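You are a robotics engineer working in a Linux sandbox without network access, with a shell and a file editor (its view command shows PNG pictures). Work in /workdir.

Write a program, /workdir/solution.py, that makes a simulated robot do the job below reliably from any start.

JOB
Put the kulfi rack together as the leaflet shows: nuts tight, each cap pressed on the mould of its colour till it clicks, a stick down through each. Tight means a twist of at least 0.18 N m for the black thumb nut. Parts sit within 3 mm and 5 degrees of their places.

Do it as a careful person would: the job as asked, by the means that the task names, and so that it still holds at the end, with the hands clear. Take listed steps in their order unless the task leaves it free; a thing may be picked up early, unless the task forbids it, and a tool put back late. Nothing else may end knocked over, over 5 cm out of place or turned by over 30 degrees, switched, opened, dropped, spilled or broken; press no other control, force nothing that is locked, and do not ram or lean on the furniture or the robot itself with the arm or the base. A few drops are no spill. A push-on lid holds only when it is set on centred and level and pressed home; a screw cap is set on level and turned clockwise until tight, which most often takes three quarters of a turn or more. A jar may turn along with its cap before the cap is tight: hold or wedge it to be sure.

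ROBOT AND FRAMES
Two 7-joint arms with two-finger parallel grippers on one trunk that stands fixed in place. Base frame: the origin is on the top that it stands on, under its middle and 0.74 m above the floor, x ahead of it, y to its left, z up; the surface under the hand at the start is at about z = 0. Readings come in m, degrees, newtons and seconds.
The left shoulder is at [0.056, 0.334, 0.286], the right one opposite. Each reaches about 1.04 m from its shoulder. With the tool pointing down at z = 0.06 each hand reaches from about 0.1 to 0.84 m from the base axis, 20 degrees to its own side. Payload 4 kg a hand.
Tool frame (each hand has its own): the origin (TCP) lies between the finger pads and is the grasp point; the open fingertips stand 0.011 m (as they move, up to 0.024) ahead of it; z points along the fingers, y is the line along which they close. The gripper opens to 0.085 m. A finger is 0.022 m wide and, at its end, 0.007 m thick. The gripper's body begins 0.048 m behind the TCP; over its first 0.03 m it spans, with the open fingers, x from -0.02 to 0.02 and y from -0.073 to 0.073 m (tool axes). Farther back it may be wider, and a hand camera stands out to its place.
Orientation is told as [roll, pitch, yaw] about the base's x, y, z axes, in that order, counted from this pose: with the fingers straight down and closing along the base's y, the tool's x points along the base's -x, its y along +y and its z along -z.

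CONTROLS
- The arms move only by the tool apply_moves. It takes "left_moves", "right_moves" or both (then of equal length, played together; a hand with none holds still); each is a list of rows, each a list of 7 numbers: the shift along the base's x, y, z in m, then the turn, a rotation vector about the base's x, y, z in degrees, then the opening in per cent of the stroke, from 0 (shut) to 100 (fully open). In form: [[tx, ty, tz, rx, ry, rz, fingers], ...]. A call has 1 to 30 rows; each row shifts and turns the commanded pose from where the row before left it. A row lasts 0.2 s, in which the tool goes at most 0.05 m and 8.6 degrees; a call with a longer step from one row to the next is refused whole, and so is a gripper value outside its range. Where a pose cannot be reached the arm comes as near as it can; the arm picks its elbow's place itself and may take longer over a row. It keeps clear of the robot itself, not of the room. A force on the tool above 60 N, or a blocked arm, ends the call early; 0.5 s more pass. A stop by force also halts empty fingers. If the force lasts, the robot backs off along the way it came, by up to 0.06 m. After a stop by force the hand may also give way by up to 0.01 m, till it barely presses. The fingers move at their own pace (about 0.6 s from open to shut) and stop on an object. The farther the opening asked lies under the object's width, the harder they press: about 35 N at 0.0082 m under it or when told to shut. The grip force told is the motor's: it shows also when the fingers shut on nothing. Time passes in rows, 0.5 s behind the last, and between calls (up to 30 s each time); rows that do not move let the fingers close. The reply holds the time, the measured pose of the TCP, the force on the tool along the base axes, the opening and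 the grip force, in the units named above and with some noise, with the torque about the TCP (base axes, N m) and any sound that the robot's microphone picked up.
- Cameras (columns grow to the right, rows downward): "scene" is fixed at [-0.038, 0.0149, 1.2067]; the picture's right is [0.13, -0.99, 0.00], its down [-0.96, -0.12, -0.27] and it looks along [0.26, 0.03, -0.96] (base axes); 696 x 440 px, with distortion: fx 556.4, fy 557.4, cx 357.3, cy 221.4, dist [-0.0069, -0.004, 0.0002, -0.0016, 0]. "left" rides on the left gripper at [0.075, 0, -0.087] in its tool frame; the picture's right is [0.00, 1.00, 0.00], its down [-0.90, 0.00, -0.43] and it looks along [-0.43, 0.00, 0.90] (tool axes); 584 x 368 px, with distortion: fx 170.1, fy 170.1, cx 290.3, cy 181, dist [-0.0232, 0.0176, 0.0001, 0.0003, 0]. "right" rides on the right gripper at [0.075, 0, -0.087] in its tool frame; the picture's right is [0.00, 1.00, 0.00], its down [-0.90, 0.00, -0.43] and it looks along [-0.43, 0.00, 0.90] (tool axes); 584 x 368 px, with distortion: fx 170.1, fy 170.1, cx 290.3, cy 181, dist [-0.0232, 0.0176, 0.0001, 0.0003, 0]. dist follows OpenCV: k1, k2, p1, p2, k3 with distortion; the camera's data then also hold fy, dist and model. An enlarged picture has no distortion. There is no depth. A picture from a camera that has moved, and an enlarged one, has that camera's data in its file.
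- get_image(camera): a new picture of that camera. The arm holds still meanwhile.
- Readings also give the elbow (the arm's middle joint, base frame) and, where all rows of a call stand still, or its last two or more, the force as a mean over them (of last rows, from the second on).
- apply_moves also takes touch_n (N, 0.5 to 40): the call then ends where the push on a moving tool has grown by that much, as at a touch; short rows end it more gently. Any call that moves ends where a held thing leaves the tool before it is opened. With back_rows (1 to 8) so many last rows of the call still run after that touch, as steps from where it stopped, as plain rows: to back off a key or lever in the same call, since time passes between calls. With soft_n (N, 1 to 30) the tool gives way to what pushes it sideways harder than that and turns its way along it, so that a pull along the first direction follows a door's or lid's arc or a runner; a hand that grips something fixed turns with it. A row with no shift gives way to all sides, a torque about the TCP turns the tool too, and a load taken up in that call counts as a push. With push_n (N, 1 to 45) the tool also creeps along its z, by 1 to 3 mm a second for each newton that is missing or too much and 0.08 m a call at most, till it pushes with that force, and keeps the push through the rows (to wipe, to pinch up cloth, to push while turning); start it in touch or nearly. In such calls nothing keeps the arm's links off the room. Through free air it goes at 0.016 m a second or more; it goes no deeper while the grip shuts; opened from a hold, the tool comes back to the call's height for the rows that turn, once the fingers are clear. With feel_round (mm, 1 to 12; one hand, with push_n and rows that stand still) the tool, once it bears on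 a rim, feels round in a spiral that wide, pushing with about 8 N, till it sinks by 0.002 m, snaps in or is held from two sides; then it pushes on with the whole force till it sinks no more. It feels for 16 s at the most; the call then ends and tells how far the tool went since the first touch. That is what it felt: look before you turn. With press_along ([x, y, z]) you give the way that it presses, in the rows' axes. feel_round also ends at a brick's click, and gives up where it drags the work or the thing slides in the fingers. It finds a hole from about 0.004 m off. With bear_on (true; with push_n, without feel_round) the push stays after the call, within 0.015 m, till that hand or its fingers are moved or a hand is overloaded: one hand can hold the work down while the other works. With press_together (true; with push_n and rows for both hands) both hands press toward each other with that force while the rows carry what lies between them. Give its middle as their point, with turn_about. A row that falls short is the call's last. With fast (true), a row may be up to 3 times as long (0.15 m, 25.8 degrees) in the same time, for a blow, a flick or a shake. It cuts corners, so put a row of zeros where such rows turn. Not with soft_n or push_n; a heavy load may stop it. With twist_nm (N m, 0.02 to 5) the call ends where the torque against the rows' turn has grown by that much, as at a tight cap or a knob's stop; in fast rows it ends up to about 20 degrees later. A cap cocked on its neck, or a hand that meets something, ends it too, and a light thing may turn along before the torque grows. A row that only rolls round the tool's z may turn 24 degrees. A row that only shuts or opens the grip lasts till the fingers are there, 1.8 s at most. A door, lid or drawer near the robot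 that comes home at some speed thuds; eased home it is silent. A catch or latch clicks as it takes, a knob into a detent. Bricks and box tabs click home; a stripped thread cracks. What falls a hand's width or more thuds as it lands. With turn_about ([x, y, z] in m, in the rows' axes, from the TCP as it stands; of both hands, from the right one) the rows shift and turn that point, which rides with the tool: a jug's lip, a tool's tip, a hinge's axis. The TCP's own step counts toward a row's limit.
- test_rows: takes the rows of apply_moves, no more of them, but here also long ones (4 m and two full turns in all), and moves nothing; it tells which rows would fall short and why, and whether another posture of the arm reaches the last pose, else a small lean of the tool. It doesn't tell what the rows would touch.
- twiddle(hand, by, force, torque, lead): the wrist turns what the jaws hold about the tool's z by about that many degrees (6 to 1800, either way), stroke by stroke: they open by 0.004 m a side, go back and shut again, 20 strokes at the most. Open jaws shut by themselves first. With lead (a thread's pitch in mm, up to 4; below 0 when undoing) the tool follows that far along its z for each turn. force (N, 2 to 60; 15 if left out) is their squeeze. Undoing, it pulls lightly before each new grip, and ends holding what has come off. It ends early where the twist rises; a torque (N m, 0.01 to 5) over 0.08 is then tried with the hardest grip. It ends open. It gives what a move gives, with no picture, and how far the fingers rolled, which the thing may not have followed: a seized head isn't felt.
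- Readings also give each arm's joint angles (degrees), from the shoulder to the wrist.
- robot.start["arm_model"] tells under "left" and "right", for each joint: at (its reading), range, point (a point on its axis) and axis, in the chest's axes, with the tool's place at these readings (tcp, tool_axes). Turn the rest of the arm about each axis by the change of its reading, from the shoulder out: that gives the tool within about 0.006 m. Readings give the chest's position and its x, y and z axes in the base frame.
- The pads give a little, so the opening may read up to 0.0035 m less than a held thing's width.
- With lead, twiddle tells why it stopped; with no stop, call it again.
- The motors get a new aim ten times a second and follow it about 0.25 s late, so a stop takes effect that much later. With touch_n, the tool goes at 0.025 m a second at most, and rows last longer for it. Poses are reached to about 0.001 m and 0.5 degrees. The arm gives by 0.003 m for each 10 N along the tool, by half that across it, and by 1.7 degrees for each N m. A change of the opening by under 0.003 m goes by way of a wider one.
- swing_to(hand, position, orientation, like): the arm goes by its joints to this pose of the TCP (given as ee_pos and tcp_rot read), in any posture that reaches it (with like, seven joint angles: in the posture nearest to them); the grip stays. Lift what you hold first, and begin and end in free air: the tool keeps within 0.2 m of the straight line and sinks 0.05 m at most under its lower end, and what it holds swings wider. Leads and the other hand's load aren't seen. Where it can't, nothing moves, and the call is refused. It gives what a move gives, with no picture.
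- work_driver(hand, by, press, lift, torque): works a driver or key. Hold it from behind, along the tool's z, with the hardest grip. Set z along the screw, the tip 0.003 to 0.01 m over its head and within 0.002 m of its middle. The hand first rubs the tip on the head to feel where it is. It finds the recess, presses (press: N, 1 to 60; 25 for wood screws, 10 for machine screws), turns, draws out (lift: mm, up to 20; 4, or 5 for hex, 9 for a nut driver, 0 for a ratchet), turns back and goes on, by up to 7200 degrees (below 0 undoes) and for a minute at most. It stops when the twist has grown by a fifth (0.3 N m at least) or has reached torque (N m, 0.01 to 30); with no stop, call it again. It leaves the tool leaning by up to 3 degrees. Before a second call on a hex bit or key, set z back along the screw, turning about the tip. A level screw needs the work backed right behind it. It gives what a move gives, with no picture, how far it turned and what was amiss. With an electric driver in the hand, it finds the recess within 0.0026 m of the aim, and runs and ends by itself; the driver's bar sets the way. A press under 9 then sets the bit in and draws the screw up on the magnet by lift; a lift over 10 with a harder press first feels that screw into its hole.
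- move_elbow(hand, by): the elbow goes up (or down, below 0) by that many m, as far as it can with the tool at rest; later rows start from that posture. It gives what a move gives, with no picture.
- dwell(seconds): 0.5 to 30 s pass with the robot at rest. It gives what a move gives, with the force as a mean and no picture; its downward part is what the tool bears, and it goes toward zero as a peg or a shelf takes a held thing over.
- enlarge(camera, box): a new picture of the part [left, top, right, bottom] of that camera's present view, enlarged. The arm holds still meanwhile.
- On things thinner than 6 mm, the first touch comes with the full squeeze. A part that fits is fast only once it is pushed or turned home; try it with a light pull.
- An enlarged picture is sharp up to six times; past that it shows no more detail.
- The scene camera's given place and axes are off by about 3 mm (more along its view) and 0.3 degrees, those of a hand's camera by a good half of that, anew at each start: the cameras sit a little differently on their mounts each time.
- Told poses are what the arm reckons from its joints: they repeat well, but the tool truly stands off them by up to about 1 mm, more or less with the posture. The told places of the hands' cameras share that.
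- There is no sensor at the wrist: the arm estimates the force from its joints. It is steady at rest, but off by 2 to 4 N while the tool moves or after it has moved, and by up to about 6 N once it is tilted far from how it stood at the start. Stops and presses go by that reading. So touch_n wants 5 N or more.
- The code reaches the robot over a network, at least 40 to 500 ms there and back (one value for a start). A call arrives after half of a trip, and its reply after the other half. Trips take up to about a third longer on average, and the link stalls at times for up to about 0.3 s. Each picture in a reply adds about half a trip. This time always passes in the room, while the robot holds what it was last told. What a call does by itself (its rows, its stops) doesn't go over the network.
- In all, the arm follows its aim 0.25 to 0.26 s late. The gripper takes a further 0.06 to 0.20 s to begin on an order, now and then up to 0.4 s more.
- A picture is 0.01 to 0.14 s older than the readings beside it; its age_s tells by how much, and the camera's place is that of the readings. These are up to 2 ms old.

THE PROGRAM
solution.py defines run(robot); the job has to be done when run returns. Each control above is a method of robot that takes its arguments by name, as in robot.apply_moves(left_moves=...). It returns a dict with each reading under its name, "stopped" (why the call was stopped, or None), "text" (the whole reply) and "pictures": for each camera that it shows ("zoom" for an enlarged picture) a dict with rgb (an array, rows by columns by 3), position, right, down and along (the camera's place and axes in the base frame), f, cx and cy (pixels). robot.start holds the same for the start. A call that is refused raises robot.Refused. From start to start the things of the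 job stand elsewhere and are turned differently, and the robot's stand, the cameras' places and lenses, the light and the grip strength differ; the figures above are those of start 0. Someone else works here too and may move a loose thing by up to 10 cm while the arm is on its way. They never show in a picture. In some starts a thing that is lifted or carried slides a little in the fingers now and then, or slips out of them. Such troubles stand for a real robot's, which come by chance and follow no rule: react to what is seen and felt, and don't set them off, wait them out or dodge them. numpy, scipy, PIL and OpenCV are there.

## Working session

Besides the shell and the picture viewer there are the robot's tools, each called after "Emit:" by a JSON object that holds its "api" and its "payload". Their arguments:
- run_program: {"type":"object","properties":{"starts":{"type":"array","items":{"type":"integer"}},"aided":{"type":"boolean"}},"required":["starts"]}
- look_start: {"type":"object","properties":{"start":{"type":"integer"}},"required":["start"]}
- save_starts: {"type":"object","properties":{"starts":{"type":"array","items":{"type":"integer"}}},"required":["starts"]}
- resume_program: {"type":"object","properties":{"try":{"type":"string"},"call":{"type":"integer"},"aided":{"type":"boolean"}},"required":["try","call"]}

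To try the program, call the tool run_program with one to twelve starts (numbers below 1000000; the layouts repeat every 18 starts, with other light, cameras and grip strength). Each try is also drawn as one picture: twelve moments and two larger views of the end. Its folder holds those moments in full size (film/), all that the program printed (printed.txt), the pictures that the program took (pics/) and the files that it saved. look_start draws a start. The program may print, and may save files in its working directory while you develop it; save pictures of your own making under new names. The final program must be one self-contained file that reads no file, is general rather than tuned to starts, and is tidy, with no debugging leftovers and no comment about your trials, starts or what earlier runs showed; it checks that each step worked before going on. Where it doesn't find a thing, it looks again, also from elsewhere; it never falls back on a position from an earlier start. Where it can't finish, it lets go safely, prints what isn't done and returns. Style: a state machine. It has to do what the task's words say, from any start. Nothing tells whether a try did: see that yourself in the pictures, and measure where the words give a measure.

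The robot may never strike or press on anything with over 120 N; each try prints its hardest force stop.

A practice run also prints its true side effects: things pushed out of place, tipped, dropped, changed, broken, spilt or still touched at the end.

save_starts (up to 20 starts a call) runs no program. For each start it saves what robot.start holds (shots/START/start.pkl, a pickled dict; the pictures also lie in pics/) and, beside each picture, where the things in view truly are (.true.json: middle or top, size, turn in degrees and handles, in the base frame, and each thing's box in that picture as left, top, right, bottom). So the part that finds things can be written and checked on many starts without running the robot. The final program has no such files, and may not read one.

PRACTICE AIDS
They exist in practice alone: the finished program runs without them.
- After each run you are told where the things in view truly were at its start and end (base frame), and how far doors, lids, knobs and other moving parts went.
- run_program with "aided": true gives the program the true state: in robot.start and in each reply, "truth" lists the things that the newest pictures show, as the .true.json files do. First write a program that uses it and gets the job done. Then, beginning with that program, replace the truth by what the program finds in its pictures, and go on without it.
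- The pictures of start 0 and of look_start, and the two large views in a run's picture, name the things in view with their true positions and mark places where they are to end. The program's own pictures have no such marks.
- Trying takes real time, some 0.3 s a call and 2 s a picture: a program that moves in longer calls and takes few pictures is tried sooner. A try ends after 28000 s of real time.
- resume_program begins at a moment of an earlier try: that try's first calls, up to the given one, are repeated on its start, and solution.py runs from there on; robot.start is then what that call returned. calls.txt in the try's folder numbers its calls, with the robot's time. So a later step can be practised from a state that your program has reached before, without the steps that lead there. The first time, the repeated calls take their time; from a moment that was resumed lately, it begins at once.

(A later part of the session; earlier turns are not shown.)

View /workdir/dev/g.png

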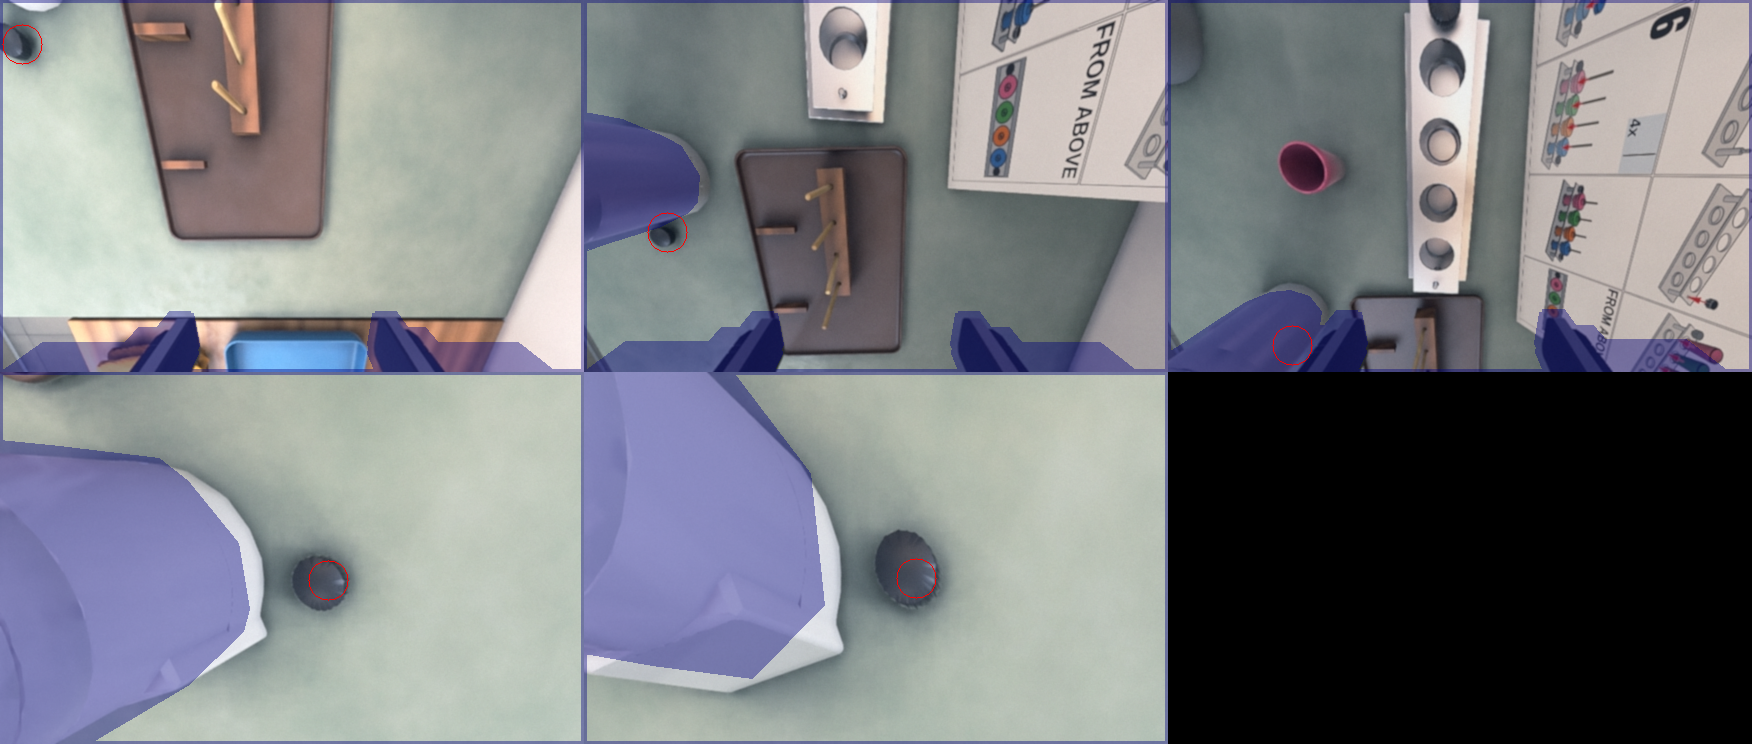

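```bash
cd /workdir && wc -l src/*.py && cat dev/build.sh && cat src/10_base.py src/20_shapes.py src/25_body.py
```

```text
  102 src/10_base.py
  187 src/20_shapes.py
  110 src/25_body.py
  320 src/30_vision.py
  238 src/40_table.py
  155 src/50_space.py
  166 src/55_plan.py
  175 src/60_arm.py
  494 src/70_job.py
 1947 total
#!/bin/bash
# dev/build.sh            -> final program
# dev/build.sh dev [hook] -> with the logging wrapper and an optional hook file
cd /workdir
if [ -z "$1" ]; then cat src/*.py > solution.py; else shift; cat src/*.py dev/devmain.py "$@" > solution.py; fi
python -m py_compile solution.py && wc -l solution.py
"""Puts the kulfi rack together: guide, thumb nuts, moulds, caps and sticks, in the leaflet's order.

Lengths are in metres and angles in degrees. Every part's frame has its origin in the middle of its
foot and z along its axis; the rack's x runs along its row of moulds.
"""
from contextlib import suppress
from copy import copy
from dataclasses import dataclass, field, replace
from enum import Enum, auto
from functools import cache, cached_property
from itertools import islice, product

import cv2
import numpy as np
from scipy.spatial import ConvexHull, KDTree
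from scipy.spatial.transform import Rotation

# ---------------------------------------------------------------------------------------------- frames

X, Y, Z = np.eye(3)


def norm(v):
    return np.linalg.norm(v, axis=-1)


def unit(v):
    return v / np.maximum(norm(v), 1e-12)[..., None]


def turn(vector):
    """The rotation matrix of a rotation vector."""
    return Rotation.from_rotvec(vector, degrees=True).as_matrix()


def turn_vector(matrix):
    return Rotation.from_matrix(matrix).as_rotvec(degrees=True)


def angle_between(a, b):
    return np.degrees(np.arctan2(norm(np.cross(a, b)), np.dot(a, b)))


def turn_onto(a, b):
    """The least rotation that takes direction a to direction b."""
    axis = np.cross(a, b)
    return turn((unit(axis) if norm(axis) > 1e-9 else X) * angle_between(a, b))


def heading(v):
    return np.degrees(np.arctan2(v[1], v[0]))


def wrap(angle, period=360):
    return (angle + period / 2) % period - period / 2


class Pose:
    """A rigid frame: origin p, and axes in the columns of R."""

    def __init__(self, p=(0, 0, 0), R=np.eye(3)):
        self.p, self.R = np.array(p, float), np.array(R, float)

    def __matmul__(self, other):
        return Pose(self.p + self.R @ other.p, self.R @ other.R)

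    def __call__(self, points):
        return np.asarray(points) @ self.R.T + self.p

    def local(self, points):
        return (np.asarray(points) - self.p) @ self.R

    def shifted(self, by):
        return Pose(self.p + by, self.R)

    def at_height(self, z):
        return Pose([self.p[0], self.p[1], z], self.R)

    @property
    def inverse(self):
        return Pose(-self.p @ self.R, self.R.T)

    @property
    def axis(self):
        return self.R[:, 2]

    @property
    def tilt(self):
        return angle_between(self.axis, Z)

    @property
    def yaw(self):
        return np.degrees(np.arctan2(-self.R[0, 1], self.R[1, 1]))


def flat(x, y, z=0.0, yaw=0.0):
    return Pose([x, y, z], turn(Z * yaw))


def hand_axes(yaw, lean=0.0):
    """Tool axes for fingers pointing down, leaning about their closing line; above 0 the camera is on top."""
    return turn(Z * yaw) @ turn(Y * (180 + lean))


# ---------------------------------------------------------------------------------------------- shapes

MM = 0.001
COLOURS = ("pink", "green", "orange", "blue")


def ring(radius, z, x=0.0):
    """A level circle, anticlockwise from above; like all outlines it is given in millimetres."""
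    a = np.linspace(0, 2 * np.pi, 48, endpoint=False)
    return np.c_[x + radius * np.cos(a), radius * np.sin(a), np.full(len(a), z)] * MM


def oblong(half_x, half_y, z, x=0.0, y=0.0, corner=0.0):
    arcs = ring(corner, z)[::4 if corner else 12]
    signs = np.repeat([(1, 1, 0), (-1, 1, 0), (-1, -1, 0), (1, -1, 0)], len(arcs) // 4, axis=0)
    return arcs + (signs * (half_x, half_y, 0) + (x, y, 0)) * MM


def block(half_x, half_y, bottom, top, **place):
    return [oblong(half_x, half_y, z, **place) for z in (bottom, top)]


def dashes(loop, spacing):
    """Evenly spread short pieces of a closed line, each as its two ends."""
    closed = np.vstack([loop, loop[:1]])
    run = np.r_[0, np.cumsum(norm(np.diff(closed, axis=0)))]
    count = max(8, int(run[-1] / spacing))
    at = (np.arange(count)[:, None] + (0.3, 0.7)) * run[-1] / count
    return np.stack([np.interp(at, run, closed[:, k]) for k in range(3)], axis=-1)


@dataclass(frozen=True)
class Hold:
    """A stretch of a part's axis that the fingers may close on."""
    low: float
    high: float
    width: float
    bite: float   # how far below its top the fingertips go
    depth: float  # how far past the axis they go when they come from the side
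    aside: float  # how far from the axis they close, along the part's x
    leans: tuple  # the least and the most that the hand may lean from the axis


def hold_of(low, high, width, bite, depth=9, aside=0, leans=(0, 180)):
    return Hold(*(length * MM for length in (low, high, width, bite, depth, aside)), leans)


@dataclass(eq=False)
class Shape:
    """Convex solids, each a stack of level outlines, and the edges that a camera can find on them."""
    solids: list
    lines: list = field(default_factory=list)  # edges on its upper and lower faces
    grain: float = 2 * MM                      # the size of the details that a search goes by
    period: int = 0                            # the turn about z after which it looks the same; 0 if round
    holds: tuple = ()
    tilts: tuple = (0,)                        # the tilts at which it can rest
    set_downs: tuple = (0,)                    # those at which it may be let go of on the table

    @cached_property
    def corners(self):
        return np.vstack([np.vstack(solid) for solid in self.solids])

    @cached_property
    def middle(self):
        return Z * self.corners[:, 2].max() / 2

    @cached_property
    def radius(self):
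        return norm(self.corners - self.middle).max()

    @cached_property
    def faces(self):
        hulls = [ConvexHull(np.vstack([loop[::max(1, len(loop) // 16)] for loop in solid])) for solid in self.solids]
        return [np.unique(hull.equations.round(6), axis=0) for hull in hulls]

    @cached_property
    def marks(self):
        return np.vstack([np.zeros((0, 2, 3))] + [dashes(line, self.grain) for line in self.lines])

    @cached_property
    def skin(self):
        """Points all over its sides, for keeping clear of it."""
        loops = list(self.lines)
        for solid in self.solids:
            for lower, upper in zip(solid, solid[1:]):
                loops += list(np.linspace(lower, upper, 2 + int(norm(upper - lower).max() / (4 * self.grain))))
        return np.vstack([dashes(loop, 2 * self.grain).mean(axis=1) for loop in loops])

    def resting(self, x, y, floor, yaw=0.0, tilt=0.0):
        """Its pose with its middle over x, y and its lowest point on the floor."""
        R = turn(Z * yaw) @ turn(Y * tilt)
        return Pose([x, y, 0] - R @ self.middle, R).at_height(floor - (self.corners @ R[2]).min())


POSTS = (-125, 125)
SOCKETS = (-87, -29, 29, 87)
TRAY_FLOOR = 4 * MM
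STICK_HOLES = [Pose([x * MM, 12 * MM, TRAY_FLOOR]) for x in (-110, -70, -30, 10)]  # in the brown tray's block

BASE = Shape(
    [block(140, 42, 0, 8)]
    + [[ring(r, low, x), ring(r, high, x)] for x in POSTS for r, low, high in ((6, 8, 49), (3, 49, 62.5))],
    [oblong(138.6, 40.5, 8)] + [line for x in SOCKETS for line in (ring(15.1, 8, x), ring(17.4, 12, x)[::-1])]
    + [ring(r, z, x) for x in POSTS for r, z in ((6, 49), (2, 62.5))],
    grain=3 * MM, period=180)
GUIDE = Shape(
    [block(137, 28, 0, 4)],
    [oblong(137, 28, 4)] + [ring(20.55, 4, x)[::-1] for x in SOCKETS] + [ring(3.65, 4, x)[::-1] for x in POSTS],
    grain=3 * MM, period=180, holds=tuple(hold_of(0, 4, 56, 8, aside=x, leans=(0, 40)) for x in (0, -22, 22)))
NUT = Shape(
    [[ring(12.8, 5.5), ring(12.8, 15.5), ring(8, 17.3), ring(1, 18)], [ring(7.8, 0), ring(7.8, 5.5)]],
    [ring(3.3, 0)[::-1]] * 3,  # its bore counts thrice, since little else tells which end is up
    holds=(hold_of(6, 18, 25.5, 10), hold_of(6, 18, 25.5, 13, depth=3)), tilts=(0, 90, 180), set_downs=(0, 90, 180))
MOULD = Shape(
    [[ring(14.2, 0), ring(22.1, 60)], [ring(22.8, 60), ring(22.8, 69.5), ring(22.3, 70)]], [ring(20.8, 70)[::-1]],
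    holds=(hold_of(60, 70, 45.5, 16), hold_of(60, 70, 45.5, 14, depth=3),
           hold_of(28, 42, 39, 14, depth=3, leans=(70, 180)), hold_of(4, 18, 33, 14, depth=3, leans=(70, 180))),
    tilts=(0, 82, 180), set_downs=(0, 82, 180))
CAP = Shape(
    [[ring(26.3, 0), ring(26.3, 10.5), ring(24.8, 12)], [ring(9, 12), ring(9, 24)]],
    [ring(9, 24), ring(7, 24)[::-1], ring(24.6, 0)],
    holds=(hold_of(12, 24, 18, 10, leans=(0, 45)), hold_of(0, 12, 53, 10), hold_of(0, 12, 53, 10, depth=3)),
    tilts=(0, 143, 180), set_downs=(0, 45, 60, 143, 180))  # from up to 60 it falls upright
STICK = Shape(
    [[ring(1.5, 0), ring(2.4, 1), ring(2.4, 129), ring(1.5, 130)]],
    holds=(hold_of(76, 130, 5, 40), hold_of(110, 130, 5, 20), hold_of(0, 130, 5, 75)), tilts=(0, 90), set_downs=(90,))
RACK = Shape(
    BASE.solids + [block(137, 28, 49, 53)], BASE.lines + [line + Z * 49 * MM for line in GUIDE.lines],
    grain=3 * MM, period=180)
BLACK_TRAY = Shape(
    [block(140, 95, 0, 3)], [oblong(125, 79, 12, corner=20)], grain=3 * MM, period=180)
BROWN_TRAY = Shape(
    [block(145, 95, 0, 3), block(78, 14, 4, 34, x=-50, y=13)] + [block(4, 26, 4, 19, x=x, y=-64) for x in (-58, 58)],
    [oblong(130, 79, 12, corner=20), oblong(78, 14, 34, x=-50, y=13)[::-1]], grain=3 * MM, period=360)
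LEAFLET = Shape(
    [[oblong(210, 96, 0), oblong(210, 1, 265, y=90)]],
    [np.vstack([oblong(210, 1, 265, y=90)[[3, 2]], oblong(210, 96, 0)[[2, 3]]])], grain=6 * MM, period=360)
MOUNTS = Shape(  # the camera's mast with its foot, and the arms' columns with their shoulders
    [[ring(48, 0), ring(48, 70)], block(86, 30, 70, 105, x=-14), [ring(22, 105, 10), ring(60, 700, -40)]]
    + [[ring(r, z, 60) + Y * y for z in heights]
       for y in (-0.332, 0.332) for r, heights in ((50, (0, 700)), (62, (210, 350)))], grain=4 * MM)


@dataclass(eq=False)
class Thing:
    shape: Shape
    look: str
    pose: Pose = None                              # where it was last seen
    found: bool = False                            # whether it is believed to be there still
    leads: list = field(default_factory=list)      # places that want a close look, since it may have fallen there
    looked_at: list = field(default_factory=list)  # places that have had one in vain

    @property
    def middle(self):
        return self.pose(self.shape.middle)

    def spans(self, point):
        """Whether a point lies over it or under it."""
        return bool(self.pose and np.all(np.abs(self.pose.local(point)[:2]) < self.shape.corners.max(axis=0)[:2]))


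@dataclass(eq=False)
class Seat:
    """A part's place in the rack."""
    name: str
    shape: Shape
    look: str
    place: Pose
    entry: float        # how far above its place the hand has the part when it can first touch the rack
    on: "Seat" = None   # the seat from whose part the place is measured, if not from the rack
    part: Thing = None  # the part that has been found to sit here


def leaflet_seats():
    """The seats in the order of the leaflet's steps."""
    def at(x, z):
        return Pose([x * MM, 0, z * MM])

    guide = Seat("guide", GUIDE, "bright", at(0, 49), 14 * MM)
    nuts = [Seat(f"{end} nut", NUT, "black", at(x, 53), 10 * MM) for end, x in zip(("first", "second"), POSTS)]
    row = list(zip(COLOURS, SOCKETS))
    moulds = [Seat(f"{colour} mould", MOULD, colour, at(x, 8), 45 * MM) for colour, x in row]
    caps = [Seat(f"{colour} cap", CAP, colour, at(x, 70), 8 * MM) for colour, x in row]
    sticks = [Seat(f"stick for the {cap.name}", STICK, "bamboo", at(0, -58), 105 * MM, cap) for cap in caps]
    return [guide] + nuts + moulds + caps + sticks


# ------------------------------------------------------------------------------------- the robot's body

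SIDES = {"left": 1, "right": -1}
STROKE = 0.085
UPPER_ARM, FOREARM, HAND_LENGTH = 0.4208, 0.3143, 0.3095
EYE = Pose([0.075, 0, -0.087], turn(Y * -25.4) @ turn(Z * 90))


def shoulder(side):
    return np.array([0.06, 0.332 * SIDES[side], 0.286])


def arm_links(side, tool):
    """Shoulder, elbow and wrist for a tool pose, with the elbow as high as it goes."""
    span = tool(-Z * HAND_LENGTH) - shoulder(side)
    along = (UPPER_ARM ** 2 - FOREARM ** 2 + span @ span) / (2 * norm(span))
    rise = unit(Z * (span @ span) - span * span[2]) * np.sqrt(max(0, UPPER_ARM ** 2 - along ** 2))
    return shoulder(side) + np.array([0 * span, unit(span) * along + rise, span])


def joint_angles(side, tool):
    upper_arm, forearm = np.diff(arm_links(side, tool), axis=0)
    bearing = heading(upper_arm + forearm)
    plane = turn(Z * bearing)
    first, second = (heading([link[2], link @ plane[:, 0]]) for link in (upper_arm, forearm))
    hand = (plane @ turn(Y * second)).T @ tool.R
    swivel, roll = heading(hand[:, 2]), -heading(hand[2])
    sign = SIDES[side]
    return np.array([-sign * bearing, first, 0, second - first, sign * swivel, angle_between(hand[2], Z), sign * roll])


WRIST_X, WRIST_Y, HEIGHT, ROLL = range(4)


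def stance_of(side, tool):
    """A tool pose as the arm takes it: the wrist's x and y, the tool's height, and its roll and tilt on the arm."""
    wrist = tool(-Z * HAND_LENGTH)
    R = turn(-Z * heading(wrist - shoulder(side))) @ tool.R
    tilt = turn_onto(-Z, R[:, 2])
    return np.r_[wrist[:2], tool.p[2], Pose(R=tilt.T @ R).yaw % 360, turn_vector(tilt)]


def pose_of(side, stance):
    R = turn(Z * heading(stance[:3] - shoulder(side))) @ turn(stance[4:]) @ hand_axes(stance[ROLL])
    return Pose(stance[:3] + R[:, 2] * HAND_LENGTH, R).at_height(stance[HEIGHT])


def rest_pose(side):
    return pose_of(side, np.array([0.22, 0.68 * SIDES[side], 0.23, 180, 0, 0, 0]))


def tucked_pose(side, tool):
    """The upright pose near the shoulder to which the hand can draw back from a pose."""
    stance, sign = stance_of(side, tool), SIDES[side]
    bearing = sign * max(-50, sign * heading(stance[:3] - shoulder(side)))
    x, y, _ = shoulder(side) + turn(Z * bearing) @ X * 0.28
    return pose_of(side, np.array([x, y, 0.215, stance[ROLL], 0, 0, 0]))


def fingertip(width):
    """How far the fingertips stand ahead of the TCP at an opening."""
    link = 0.05715
    return np.sqrt(link ** 2 - (width / 2 - 0.0055) ** 2) - 0.0326


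def hand_boxes(width):
    """The hand as boxes in the tool frame: their lower and upper corners, and a padding round each."""
    gap, tip = width / 2 / MM, fingertip(width) / MM
    finger = [((-8, gap, tip - 38), (8, gap + 7.5, tip)),
              ((-11, gap, tip - 38), (11, gap + 7.5, tip - 3)),
              ((-11, gap, tip - 45), (11, gap + 15, tip - 15)),
              ((-20, gap, tip - 60), (20, gap + 32, tip - 36)),
              ((-20, min(gap, 25), -85), (20, max(68.5, gap + 31), tip - 55))]
    other_finger = [((x0, -y1, z0), (x1, -y0, z1)) for (x0, y0, z0), (x1, y1, z1) in finger]
    palm = ((-20, -40, -78), (20, 40, -42))
    fittings = [((-55, -20, -116), (104, 20, -74)), ((0, -45, -155), (85, 45, -132))]
    wrist = ((0, 0, -310), (0, 0, -115))
    boxes = np.array(finger + other_finger + [palm] + fittings + [wrist]) * MM
    return boxes[:, 0], boxes[:, 1], np.r_[np.zeros(len(boxes) - 1), 45 * MM]


@cache
def pads(width):
    """The finger pads as a shape in the tool frame."""
    gap, tip = width / 2 / MM, fingertip(width) / MM
    profile = [(11, 14)] + [(6 + 5 * np.cos(a), 5 - 5 * np.sin(a)) for a in np.linspace(0, np.pi / 2, 7)]
    return Shape([[oblong(half, 3.27, tip - back, y=side * (gap + 3.27)) for half, back in profile] for side in (-1, 1)],
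                 grain=MM)


def tool_pose(readings, side):
    R = Rotation.from_euler("xyz", readings[side + "_tcp_rot"], degrees=True).as_matrix()
    return Pose(readings[side + "_ee_pos"], R @ hand_axes(0))


def robot_solids(readings, camera):
    """Clouds of points whose hulls cover what the robot hides from one of its cameras."""
    ball = unit(np.array([step for step in product((-1, 0, 1), repeat=3) if any(step)], float)) * 0.052
    for side in SIDES:
        tool = tool_pose(readings, side)
        joints = [shoulder(side) * (1, 1, 0.15), shoulder(side), readings[side + "_elbow"], tool(-Z * HAND_LENGTH)]
        if side != camera:
            joints.append(tool(-Z * 0.115))
        for start, end in zip(joints, joints[1:]):
            yield (np.linspace(start, end, 12)[:, None] + ball).reshape(-1, 3)
        for low, high, _ in zip(*hand_boxes(readings[side + "_width"])):
            if side != camera or low[2] > EYE.p[2]:
                yield tool(list(product(*zip(low - MM, high + MM))))
```

```bash
cd /workdir && cat src/70_job.py
```

```text
# ----------------------------------------------------------------------------------------------- the job

MOST_TRIES, MOST_SURVEYS, MOST_SETBACKS = 16, 4, 80  # the first two hold for each seat
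FIRM, LIGHT = 8 * MM, 3.5 * MM  # how far under a part's width the fingers are told to close
PITCH, THREAD = 1 * MM, 6 * MM  # of the studs: a nut starts this far above its place
TIGHT = 0.23                    # N m
SLIDE = 20 * MM                 # how far a stick may have slid down in the fingers unnoticed
# Where a hand looks over its side of the table: x, y and yaw as for the left one. The second round is from elsewhere.
STATIONS = ([(0.3, y, 90) for y in (0.58, 0.39, 0.2, 0.01)],
            [(0.1, 0.62, 270), (0.33, 0.66, 270), (0.33, 0.42, 270), (0.33, 0.18, 270), (0.18, 0.1, 200)])


class Step(Enum):
    PREPARE = auto()
    SURVEY = auto()
    INSPECT = auto()
    CHOOSE = auto()
    REACH = auto()
    GRASP = auto()
    CARRY = auto()
    AIM = auto()
    INSERT = auto()
    SCREW = auto()
    TIGHTEN = auto()
    PRESS = auto()
    SET_DOWN = auto()
    RELEASE = auto()
    VERIFY = auto()
    RECOVER = auto()
    REDIRECT = auto()
    FINISH = auto()
    DONE = auto()


FASTENINGS = {NUT: Step.SCREW, CAP: Step.PRESS}


@dataclass
class Effort:
    """What has been done about the seat that is being filled."""
    tries: int = 0
    surveys: int = 0
    presses: int = 0
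    misses: int = 0    # how often the part has missed its seat since it was taken
    turned: float = 0  # how far a nut has been run down
    shunned: list = field(default_factory=list)  # the arms and tool poses of the moves that went wrong


class Job:
    """A state machine: each step is a method that does its part, checks it, and names the next step."""

    def __init__(self, robot):
        self.link = Link(robot)
        self.arms = {side: Arm(self.link, side) for side in SIDES}
        self.table = Table()
        self.effort = Effort()
        self.move = None
        self.laden = False

    def run(self):
        step, setbacks = Step.PREPARE, 0
        while step is not Step.DONE:
            try:
                step = getattr(self, step.name.lower())()
            except TROUBLES as trouble:
                print(f"{step.name.lower()}: {trouble}")
                setbacks += 1
                step = Step.RECOVER if setbacks < MOST_SETBACKS else Step.FINISH

    @property
    def seat(self):
        """The first empty seat in the leaflet's order."""
        return next((seat for seat in self.table.seats if not seat.part), None)

    @property
    def arm(self):
        return self.arms[self.move.side]

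    @property
    def target(self):
        """The tool pose that has the held part where it is to go."""
        move = self.move
        return off_the_floor(self.hand_for(move.spot or self.table.goal(self.seat), move.place), move.hold.width, 0)

    @property
    def clicked(self):
        return self.seat.shape is CAP and any(sound in self.link.heard for sound in ("snap", "click"))

    def tick_off(self, seat, part):
        self.table.fill(seat, part)
        self.effort, self.link.heard = Effort(), ""

    # ------------------------------------------------------------------------------------------ moving

    def hand_for(self, pose, like):
        return hand_pose(self.move.part.shape, pose, self.move.grip, like)

    def space(self, arm):
        if self.laden and arm is self.arm:
            part = self.move.part
            return Space(self.table, arm.side, self.move.hold.width, [part], (part.shape, self.move.grip))
        return Space(self.table, arm.side, arm.opening)

    def finger_room(self):
        """The room that the hand has with its fingers open round the part."""
        return Space(self.table, self.move.side, self.move.hold.width + OPEN_BY, [self.move.part])

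    def travel(self, arm, goal):
        legs = self.space(arm).route(arm.pose, goal)
        if legs is None and not self.laden:
            self.park(arm)
            legs = self.space(arm).route(arm.pose, goal)
        if legs is None:
            raise Setback(f"the {arm.side} arm has no clear way")
        arm.follow(legs)

    def rise(self, arm):
        """Lifts the hand straight up, out from among the things."""
        arm.go(self.space(arm).above(arm.pose))

    def park(self, arm):
        rest = rest_pose(arm.side)
        if rows_needed(arm.pose, rest) > 1 and not arm.tangled:
            with suppress(Setback):
                arm.follow(self.space(arm).route(arm.pose, rest) or [])
        if rows_needed(arm.pose, rest) > 1 or arm.tangled or arm.elbow_offset > 0.05:
            arm.withdraw()

    def make_way_for(self, arm):
        for other in self.arms.values():
            if other is not arm or other.tangled:
                self.park(other)

    def tour(self, arm, stations):
        """Takes the open hand to each of the poses that it has a clear way to, and yields there."""
        arm.opening = STROKE
        for station in stations:
            legs = self.space(arm).route(arm.pose, station)
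            if legs is not None:
                arm.follow(legs)
                arm.true_camera()
                yield

    def check_grip(self):
        if not self.arm.holding:
            raise Setback(f"the {self.seat.name} is not in the fingers")

    def stroke_arc(self):
        return max(SHORTEST_ARC, self.finger_room().free_arc(self.move.place))

    def stroke_made(self):
        """How far the hand has turned clockwise from where a stroke begins."""
        return wrap(self.move.place.yaw - self.arm.pose.yaw - LONGEST_ARC / 2) + LONGEST_ARC / 2

    def turn_back(self):
        """Lets go of the nut and turns back to where a stroke begins."""
        arm = self.arm
        arm.play(arm.rows_opening(self.move.hold.width + 10 * MM) + arm.rows_screwing(-self.stroke_made()))

    def grip_nut(self, opening):
        """Takes the nut anew for a stroke, square and centred."""
        arm, move = self.arm, self.move
        self.turn_back()
        move.grip = grip_on(move.hold, move.lean)
        arm.play(arm.rows_along([[self.hand_for(move.part.pose, arm.pose)]]) + arm.rows_opening(opening))
        self.check_grip()

    # ----------------------------------------------------------------------------------------- looking

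    def view_of(self, thing):
        return self.arm.view(thing.pose(thing.shape.skin))

    def sight(self, thing, views, name, start=None):
        if not self.table.track(thing, views, start or thing.pose):
            raise Setback(f"the {name} is not where it was expected")

    def sight_part(self):
        """Looks closely at the part to be taken, and brings the grasp up to date."""
        table, move, part = self.table, self.move, self.move.part
        self.sight(part, [self.view_of(part)], self.seat.name)
        if part.shape is STICK and table.hole_at(part.pose):
            # A stick leans a little in its hole. It is taken right over its foot, which is the end that has to be known.
            tray = table.trays[1]
            table.track(tray, [self.view_of(tray)], tray.pose)
            part.pose = table.hole_at(part.pose) or part.pose
        move.pick = off_the_floor(self.hand_for(part.pose, move.pick), move.hold.width, table.floor(move.pick.p))

    def sight_load(self, *also):
        """Measures how the part lies in the fingers, in a view that takes in these points too."""
        self.check_grip()
        move, part, tool = self.move, self.move.part, self.arm.pose
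        pivot, start = tool @ Pose(Z * (fingertip(move.hold.width) - 5 * MM)), tool @ move.grip
        view = self.arm.view(np.vstack([start(part.shape.corners), start(ring(28, 0)), *also]))
        if part.shape is STICK:
            match = fit(part, start, [view], (0.5, 2.5, 0.5), (0.3, 0.3, 0.3), frame=pivot)
            if abs(self.table.rack.pose.local(start.p)[1]) > 0.05:
                match.pose = swung_stick(view, match.pose, pivot, 0 if self.effort.misses else SLIDE)
        else:
            match = likelier(fit(part, start, [view], (4, 2.5, 1), (0.5, 30 * part.shape.radius, 0.5), frame=pivot),
                             fit(part, start, [view], (12, 2.5, 14), (1, 25, 1), frame=pivot))
        if match.support > SEEN:
            move.grip = tool.inverse @ match.pose
        part.pose = tool @ move.grip
        return view

    def sight_seat(self):
        """Looks at the held part and at the rack, of which a hand that leans far with a stick sees too little."""
        seat, rack = self.seat, self.table.rack
        close = self.sight_load(self.table.goal(seat).shifted(Z * seat.entry)(np.vstack([ring(28, 0), ring(28, -20)])))
        if seat.shape is not STICK or self.move.lean > -30:
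            self.sight(rack, [close, self.view_of(rack)], "rack")
        return close

    # ------------------------------------------------------------------------------------------- steps

    def prepare(self):
        """Brings both hands to their resting places, and trues their cameras."""
        for arm in sorted(self.arms.values(), key=lambda arm: -abs(arm.pose.p[1])):
            arm.withdraw()
            arm.true_camera()
        return Step.SURVEY

    def survey(self):
        """Looks over the whole table with both hands."""
        if self.effort.surveys == MOST_SURVEYS:
            return Step.FINISH
        stations = STATIONS[self.effort.surveys % 2]
        self.effort.surveys += 1
        views = []
        for arm in sorted(self.arms.values(), key=lambda arm: abs(arm.pose.p[1])):
            sign = SIDES[arm.side]
            poses = [Pose([x, y * sign, 0.25], hand_axes(yaw * sign)) for x, y, yaw in stations]
            views += [arm.view() for _ in self.tour(arm, poses)]
            self.park(arm)
        self.table.review(views)
        return Step.CHOOSE

    def inspect(self):
        """Looks from several sides at a place where a part may have fallen."""
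        part = self.table.doubtful()[0]
        lead = part.leads.pop(0)
        part.looked_at.append(lead)
        stations = {arm: Space(self.table, side, STROKE).viewpoints(lead) for side, arm in self.arms.items()}
        arm = max(stations, key=lambda arm: len(stations[arm]) - norm(arm.pose.p - lead))
        self.make_way_for(arm)
        surroundings = np.vstack([ring(part.shape.radius / MM + 50, z) for z in (0, 60)]) + lead * (1, 1, 0)
        views = [arm.view(surroundings) for _ in self.tour(arm, stations[arm])]
        if views and self.table.examine(part, lead, views) and part.shape not in FASTENINGS:
            for seat in self.table.open_seats(part):
                if sits(part, self.table.goal(seat)):
                    self.tick_off(seat, part)
        return Step.CHOOSE

    def choose(self):
        """Plans the move of a part to the next seat."""
        if not self.seat or self.effort.tries >= MOST_TRIES:
            return Step.FINISH
        if not self.table.rack.found:
            return Step.SURVEY
        if self.table.doubtful():
            return Step.INSPECT
        goal, parts = self.table.goal(self.seat), self.table.loose_for(self.seat)
        for part in sorted((part for part in parts if part.found), key=lambda part: norm(part.pose.p - goal.p)):
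            planner, stays = Planner(self.table, part, self.effort.shunned), self.table.wants_fastening(self.seat, part)
            move = planner.best_move(part.pose, goal, seating=True) if stays else planner.move_to(goal)
            if move:
                self.move, part.pose = move, move.source
                self.effort.tries += 1
                return Step.REACH
        return Step.SURVEY

    def reach(self):
        """Brings the open fingers down round the part, looking twice on the way."""
        move, arm = self.move, self.arm
        self.make_way_for(arm)
        arm.opening = move.hold.width + OPEN_BY
        self.travel(arm, self.space(arm).above(move.pick))
        if self.table.review([arm.view()], near=move.pick.p):
            return Step.CHOOSE
        self.sight_part()
        arm.approach(move.pick.shifted(Z * (move.hold.bite + 15 * MM)))
        self.sight_part()
        arm.settle(move.pick.shifted(Z * (move.hold.bite + 5 * MM)), MM)
        if not arm.sink(move.pick.p[2], 3 * MM):
            raise Setback(f"the fingers met something over the {self.seat.name}")
        arm.settle(move.pick, 0.6 * MM)
        if move.part.shape is STICK and move.part.pose.tilt > 60:
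            arm.lower(move.pick.p[2] - 4 * MM, MM)  # a lying stick can only be taken with the fingertips on the floor
        return Step.GRASP

    def grasp(self):
        """Closes the fingers and lifts the part, unless it is on its seat already and only wants fastening."""
        move, arm, seat = self.move, self.arm, self.seat
        arm.set_fingers(move.hold.width - FIRM)
        if not arm.holding or abs(arm.reading("width") - move.hold.width) > 3 * MM:
            raise Setback(f"the fingers have missed the {seat.name}")
        move.grip = arm.pose.inverse @ self.hand_for(move.part.pose, move.pick) @ move.grip
        move.grip.p[1] = 0
        if self.table.wants_fastening(seat, move.part):
            return FASTENINGS[seat.shape]
        self.laden, self.effort.turned, self.effort.misses = True, 0, 0
        out = self.table.way_out(move.part)
        if out.any():
            arm.play(arm.rows_along([[arm.pose.shifted(out + Z * MM)]], 4 * MM))
        arm.play(arm.rows_along([[arm.pose.shifted(Z * 12 * MM)], [self.space(arm).above(move.pick.shifted(out))]]))
        return Step.CARRY

    def carry(self):
        """Brings the part over the place where it is to go."""
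        self.check_grip()
        self.travel(self.arm, self.space(self.arm).above(self.target, self.seat.entry))
        self.check_grip()
        return Step.SET_DOWN if self.move.spot else Step.AIM

    def aim(self):
        """Measures the part and its seat with the same camera, from near by."""
        arm, seat = self.arm, self.seat
        if seat.shape in (GUIDE, STICK):
            # The guide hides the base, and a stick's tip shows badly over a cap, so the hand steps aside to look.
            space = self.space(arm)
            asides = [arm.pose.shifted(self.table.rack.pose.R @ Y * by) for by in (-0.09, 0.09, -0.06, 0.06)]
            asides.sort(key=lambda pose: -space.gap(pose))
            self.travel(arm, next((pose for pose in asides if space.route(arm.pose, pose)), arm.pose))
        self.sight_seat()
        if self.finger_room().cost(self.target, seat.shape is NUT) == np.inf:
            raise Setback(f"the hand has no room to put in the {seat.name}")
        if seat.shape in (GUIDE, STICK):
            self.travel(arm, self.space(arm).above(self.target, seat.entry))
        if seat.shape is GUIDE:
            self.sight_load()
        else:
            arm.approach(self.target.shifted(Z * (seat.entry + 18 * MM)))
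            close = self.sight_seat()
            if seat.on:
                self.sight(seat.on.part, [close], seat.on.name, self.table.goal(seat.on))
        return Step.INSERT

    def insert(self):
        """Lowers the part into its seat, feeling round for the opening if it stops short."""
        arm, move, seat, target = self.arm, self.move, self.seat, self.target
        if seat.shape is STICK:
            # One that keeps missing is tried to either side, the ways it can swing in the grip.
            target = target.shifted(np.cross(target.R @ Y, Z) * (0, 0, 4, -4, 7, -7)[self.effort.misses % 6] * MM)
        self.link.heard = ""
        arm.settle(target.shifted(Z * (seat.entry + 3 * MM)), 0.35 * MM if seat.shape in (GUIDE, NUT) else 0.6 * MM)
        self.check_grip()
        home = target.p[2] + THREAD * (seat.shape is NUT)
        allowed = max(2.5 * MM, seat.entry / 5, 5 * MM * (seat.shape is CAP))
        if seat.entry > 0.02:
            arm.lower(home + 6 * MM, 4.5 * MM)
        for spiral in (0,) if seat.shape is STICK else (0, 0, 3):
            if spiral:
                arm.play([arm.row()] * 2, push_n=8, feel_round=spiral, press_along=[0, 0, -1])
            arm.lower(home - 2.5 * MM, 1.5 * MM)
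            if self.clicked or arm.pose.p[2] - home < allowed:
                return FASTENINGS.get(seat.shape, Step.RELEASE)
        self.effort.misses += 1
        if seat.shape is STICK:
            # Its tip stands on the cap, which tells how far it has slid.
            slid = (arm.pose @ move.grip).p[2] - seat.on.part.pose(2 * CAP.middle)[2]
            move.grip = move.grip @ Pose(-Z * max(0, slid))
        raise Setback(f"the {seat.name} does not go down into its seat")

    def screw(self):
        """Starts the nut on its thread and runs it down in a light grip, which slips once the nut is home."""
        arm, effort, nut = self.arm, self.effort, self.move.part
        nut.pose, self.laden = Pose((arm.pose @ self.move.grip).p), False
        arc, home = self.stroke_arc(), self.table.goal(self.seat).p[2]
        if not effort.turned:
            count = int(np.clip(arc - self.stroke_made(), 8, 120) / 8)
            arm.play([arm.row((0, 0, 0, 0, 0, -8))] * count, push_n=5, turn_about=(nut.pose.p - arm.pose.p).tolist())
            effort.turned = 8 * count
        while effort.turned < 1.1 * 360 * THREAD / PITCH:
            nut.pose = nut.pose.at_height(max(home, nut.pose.p[2] - PITCH * arc / 360))
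            self.grip_nut(self.move.hold.width - LIGHT)
            arm.play(arm.rows_screwing(arc), twist_nm=2 * TIGHT)
            effort.turned += max(30, self.stroke_made())
        return Step.TIGHTEN

    def tighten(self):
        """Turns the nut on in the hardest grip until the twist is felt in two strokes running."""
        arm, felt = self.arm, 0
        for _ in range(16):
            self.grip_nut(0)
            felt = felt + 1 if arm.play(arm.rows_screwing(SHORTEST_ARC, 8), twist_nm=TIGHT) else 0
            # The twist is felt only roughly, so the stroke goes on until the fingers ride over the knurl, or to twice as much.
            arm.play(arm.rows_screwing(SHORTEST_ARC + 10 - self.stroke_made(), 4.5), twist_nm=2 * TIGHT)
            if felt == 2:
                self.turn_back()
                return Step.RELEASE
        self.effort.turned = 0
        raise Setback(f"the {self.seat.name} does not come tight")

    def press(self):
        """Presses the cap on, harder each time, until it clicks."""
        self.effort.presses += 1
        self.laden = False
        for force in (12, 20, 30):
            self.arm.play([self.arm.row()] * 3, push_n=force, press_along=[0, 0, -1])
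            if self.clicked:
                break
        return Step.RELEASE

    def set_down(self):
        """Stands the part on a free spot of the table."""
        self.sight_load()
        self.arm.approach(self.target.shifted(Z * 15 * MM))
        if not self.arm.sink(self.target.p[2] - MM, 5 * MM):
            raise Setback("the spot on the table is not free")
        return Step.RELEASE

    def release(self):
        """Opens the fingers and lifts them clear."""
        arm, move = self.arm, self.move
        move.part.pose, self.laden = arm.pose @ move.grip, False
        arm.set_fingers(move.hold.width + OPEN_BY)
        self.rise(arm)
        if move.spot and move.spot.tilt + move.source.tilt > 10:
            move.part.leads = [move.part.middle]
        return Step.CHOOSE if move.spot else Step.VERIFY

    def verify(self):
        """Checks that the part sits in its place: a cap by its click, and all else by looking."""
        table, seat, part = self.table, self.seat, self.move.part
        if not self.clicked:
            views = [self.arm.view(table.goal(seat)(part.shape.corners))]
            if seat.shape is not GUIDE:
                self.sight(table.rack, views + [self.view_of(table.rack)], "rack")
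            self.sight(part, views, seat.name, table.goal(seat))
            if not sits(part, table.goal(seat)):
                self.effort.turned = 0
                raise Setback(f"the {seat.name} does not sit in its place")
            # A cap that sits right down after three hard presses has clicked unheard.
            if seat.shape is CAP and self.effort.presses < 3:
                raise Setback(f"the {seat.name} has not clicked")
        self.tick_off(seat, part)
        return Step.CHOOSE

    def recover(self):
        """Lifts the hand clear and looks round."""
        if not (self.move and self.seat):
            return Step.SURVEY
        arm, move = self.arm, self.move
        self.effort.shunned += [(arm.side, move.pick), (arm.side, move.place)]
        if self.clicked:
            return Step.RELEASE
        if self.laden:
            move.part.pose = arm.pose @ move.grip
            self.laden = move.part.found = arm.holding
        if not self.laden:
            move.part.leads = [move.part.middle]
            arm.set_fingers(max(move.hold.width, arm.reading("width") * arm.holding) + OPEN_BY)
        with suppress(Setback):
            self.rise(arm)
        if self.laden:
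            self.sight_load()
        self.table.review([arm.view()], near=arm.pose.p, held=move.part if self.laden else None)
        return Step.REDIRECT if self.laden else Step.CHOOSE

    def redirect(self):
        """Plans anew for a part that is still held. One that can stand is put down now and then, to be taken afresh."""
        effort = self.effort
        effort.tries += 1
        again = self.table.rack.found and effort.tries < MOST_TRIES and (effort.tries % 3 or self.seat.shape is STICK)
        planner = Planner(self.table, self.move.part, effort.shunned)
        move = planner.redirect(self.move, self.table.goal(self.seat) if again else None)
        if move and effort.tries < MOST_TRIES + 3:
            self.move = move
            return Step.CARRY
        self.put_down_here()
        return Step.SURVEY

    def put_down_here(self):
        """Lowers the held part until it rests on whatever is under it, and lets go."""
        self.arm.lower(0, 3 * MM)
        self.release()

    def finish(self):
        """Puts down what is still held, takes the hands away and tells what is left undone."""
        with suppress(*TROUBLES):
            if self.laden:
                self.put_down_here()
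        for arm in self.arms.values():
            with suppress(*TROUBLES):
                self.park(arm)
        undone = [seat.name for seat in self.table.seats if not seat.part]
        print("Not done: " + ", ".join(undone) if undone else "The kulfi rack is put together.")
        return Step.DONE


def run(robot):
    Job(robot).run()
```

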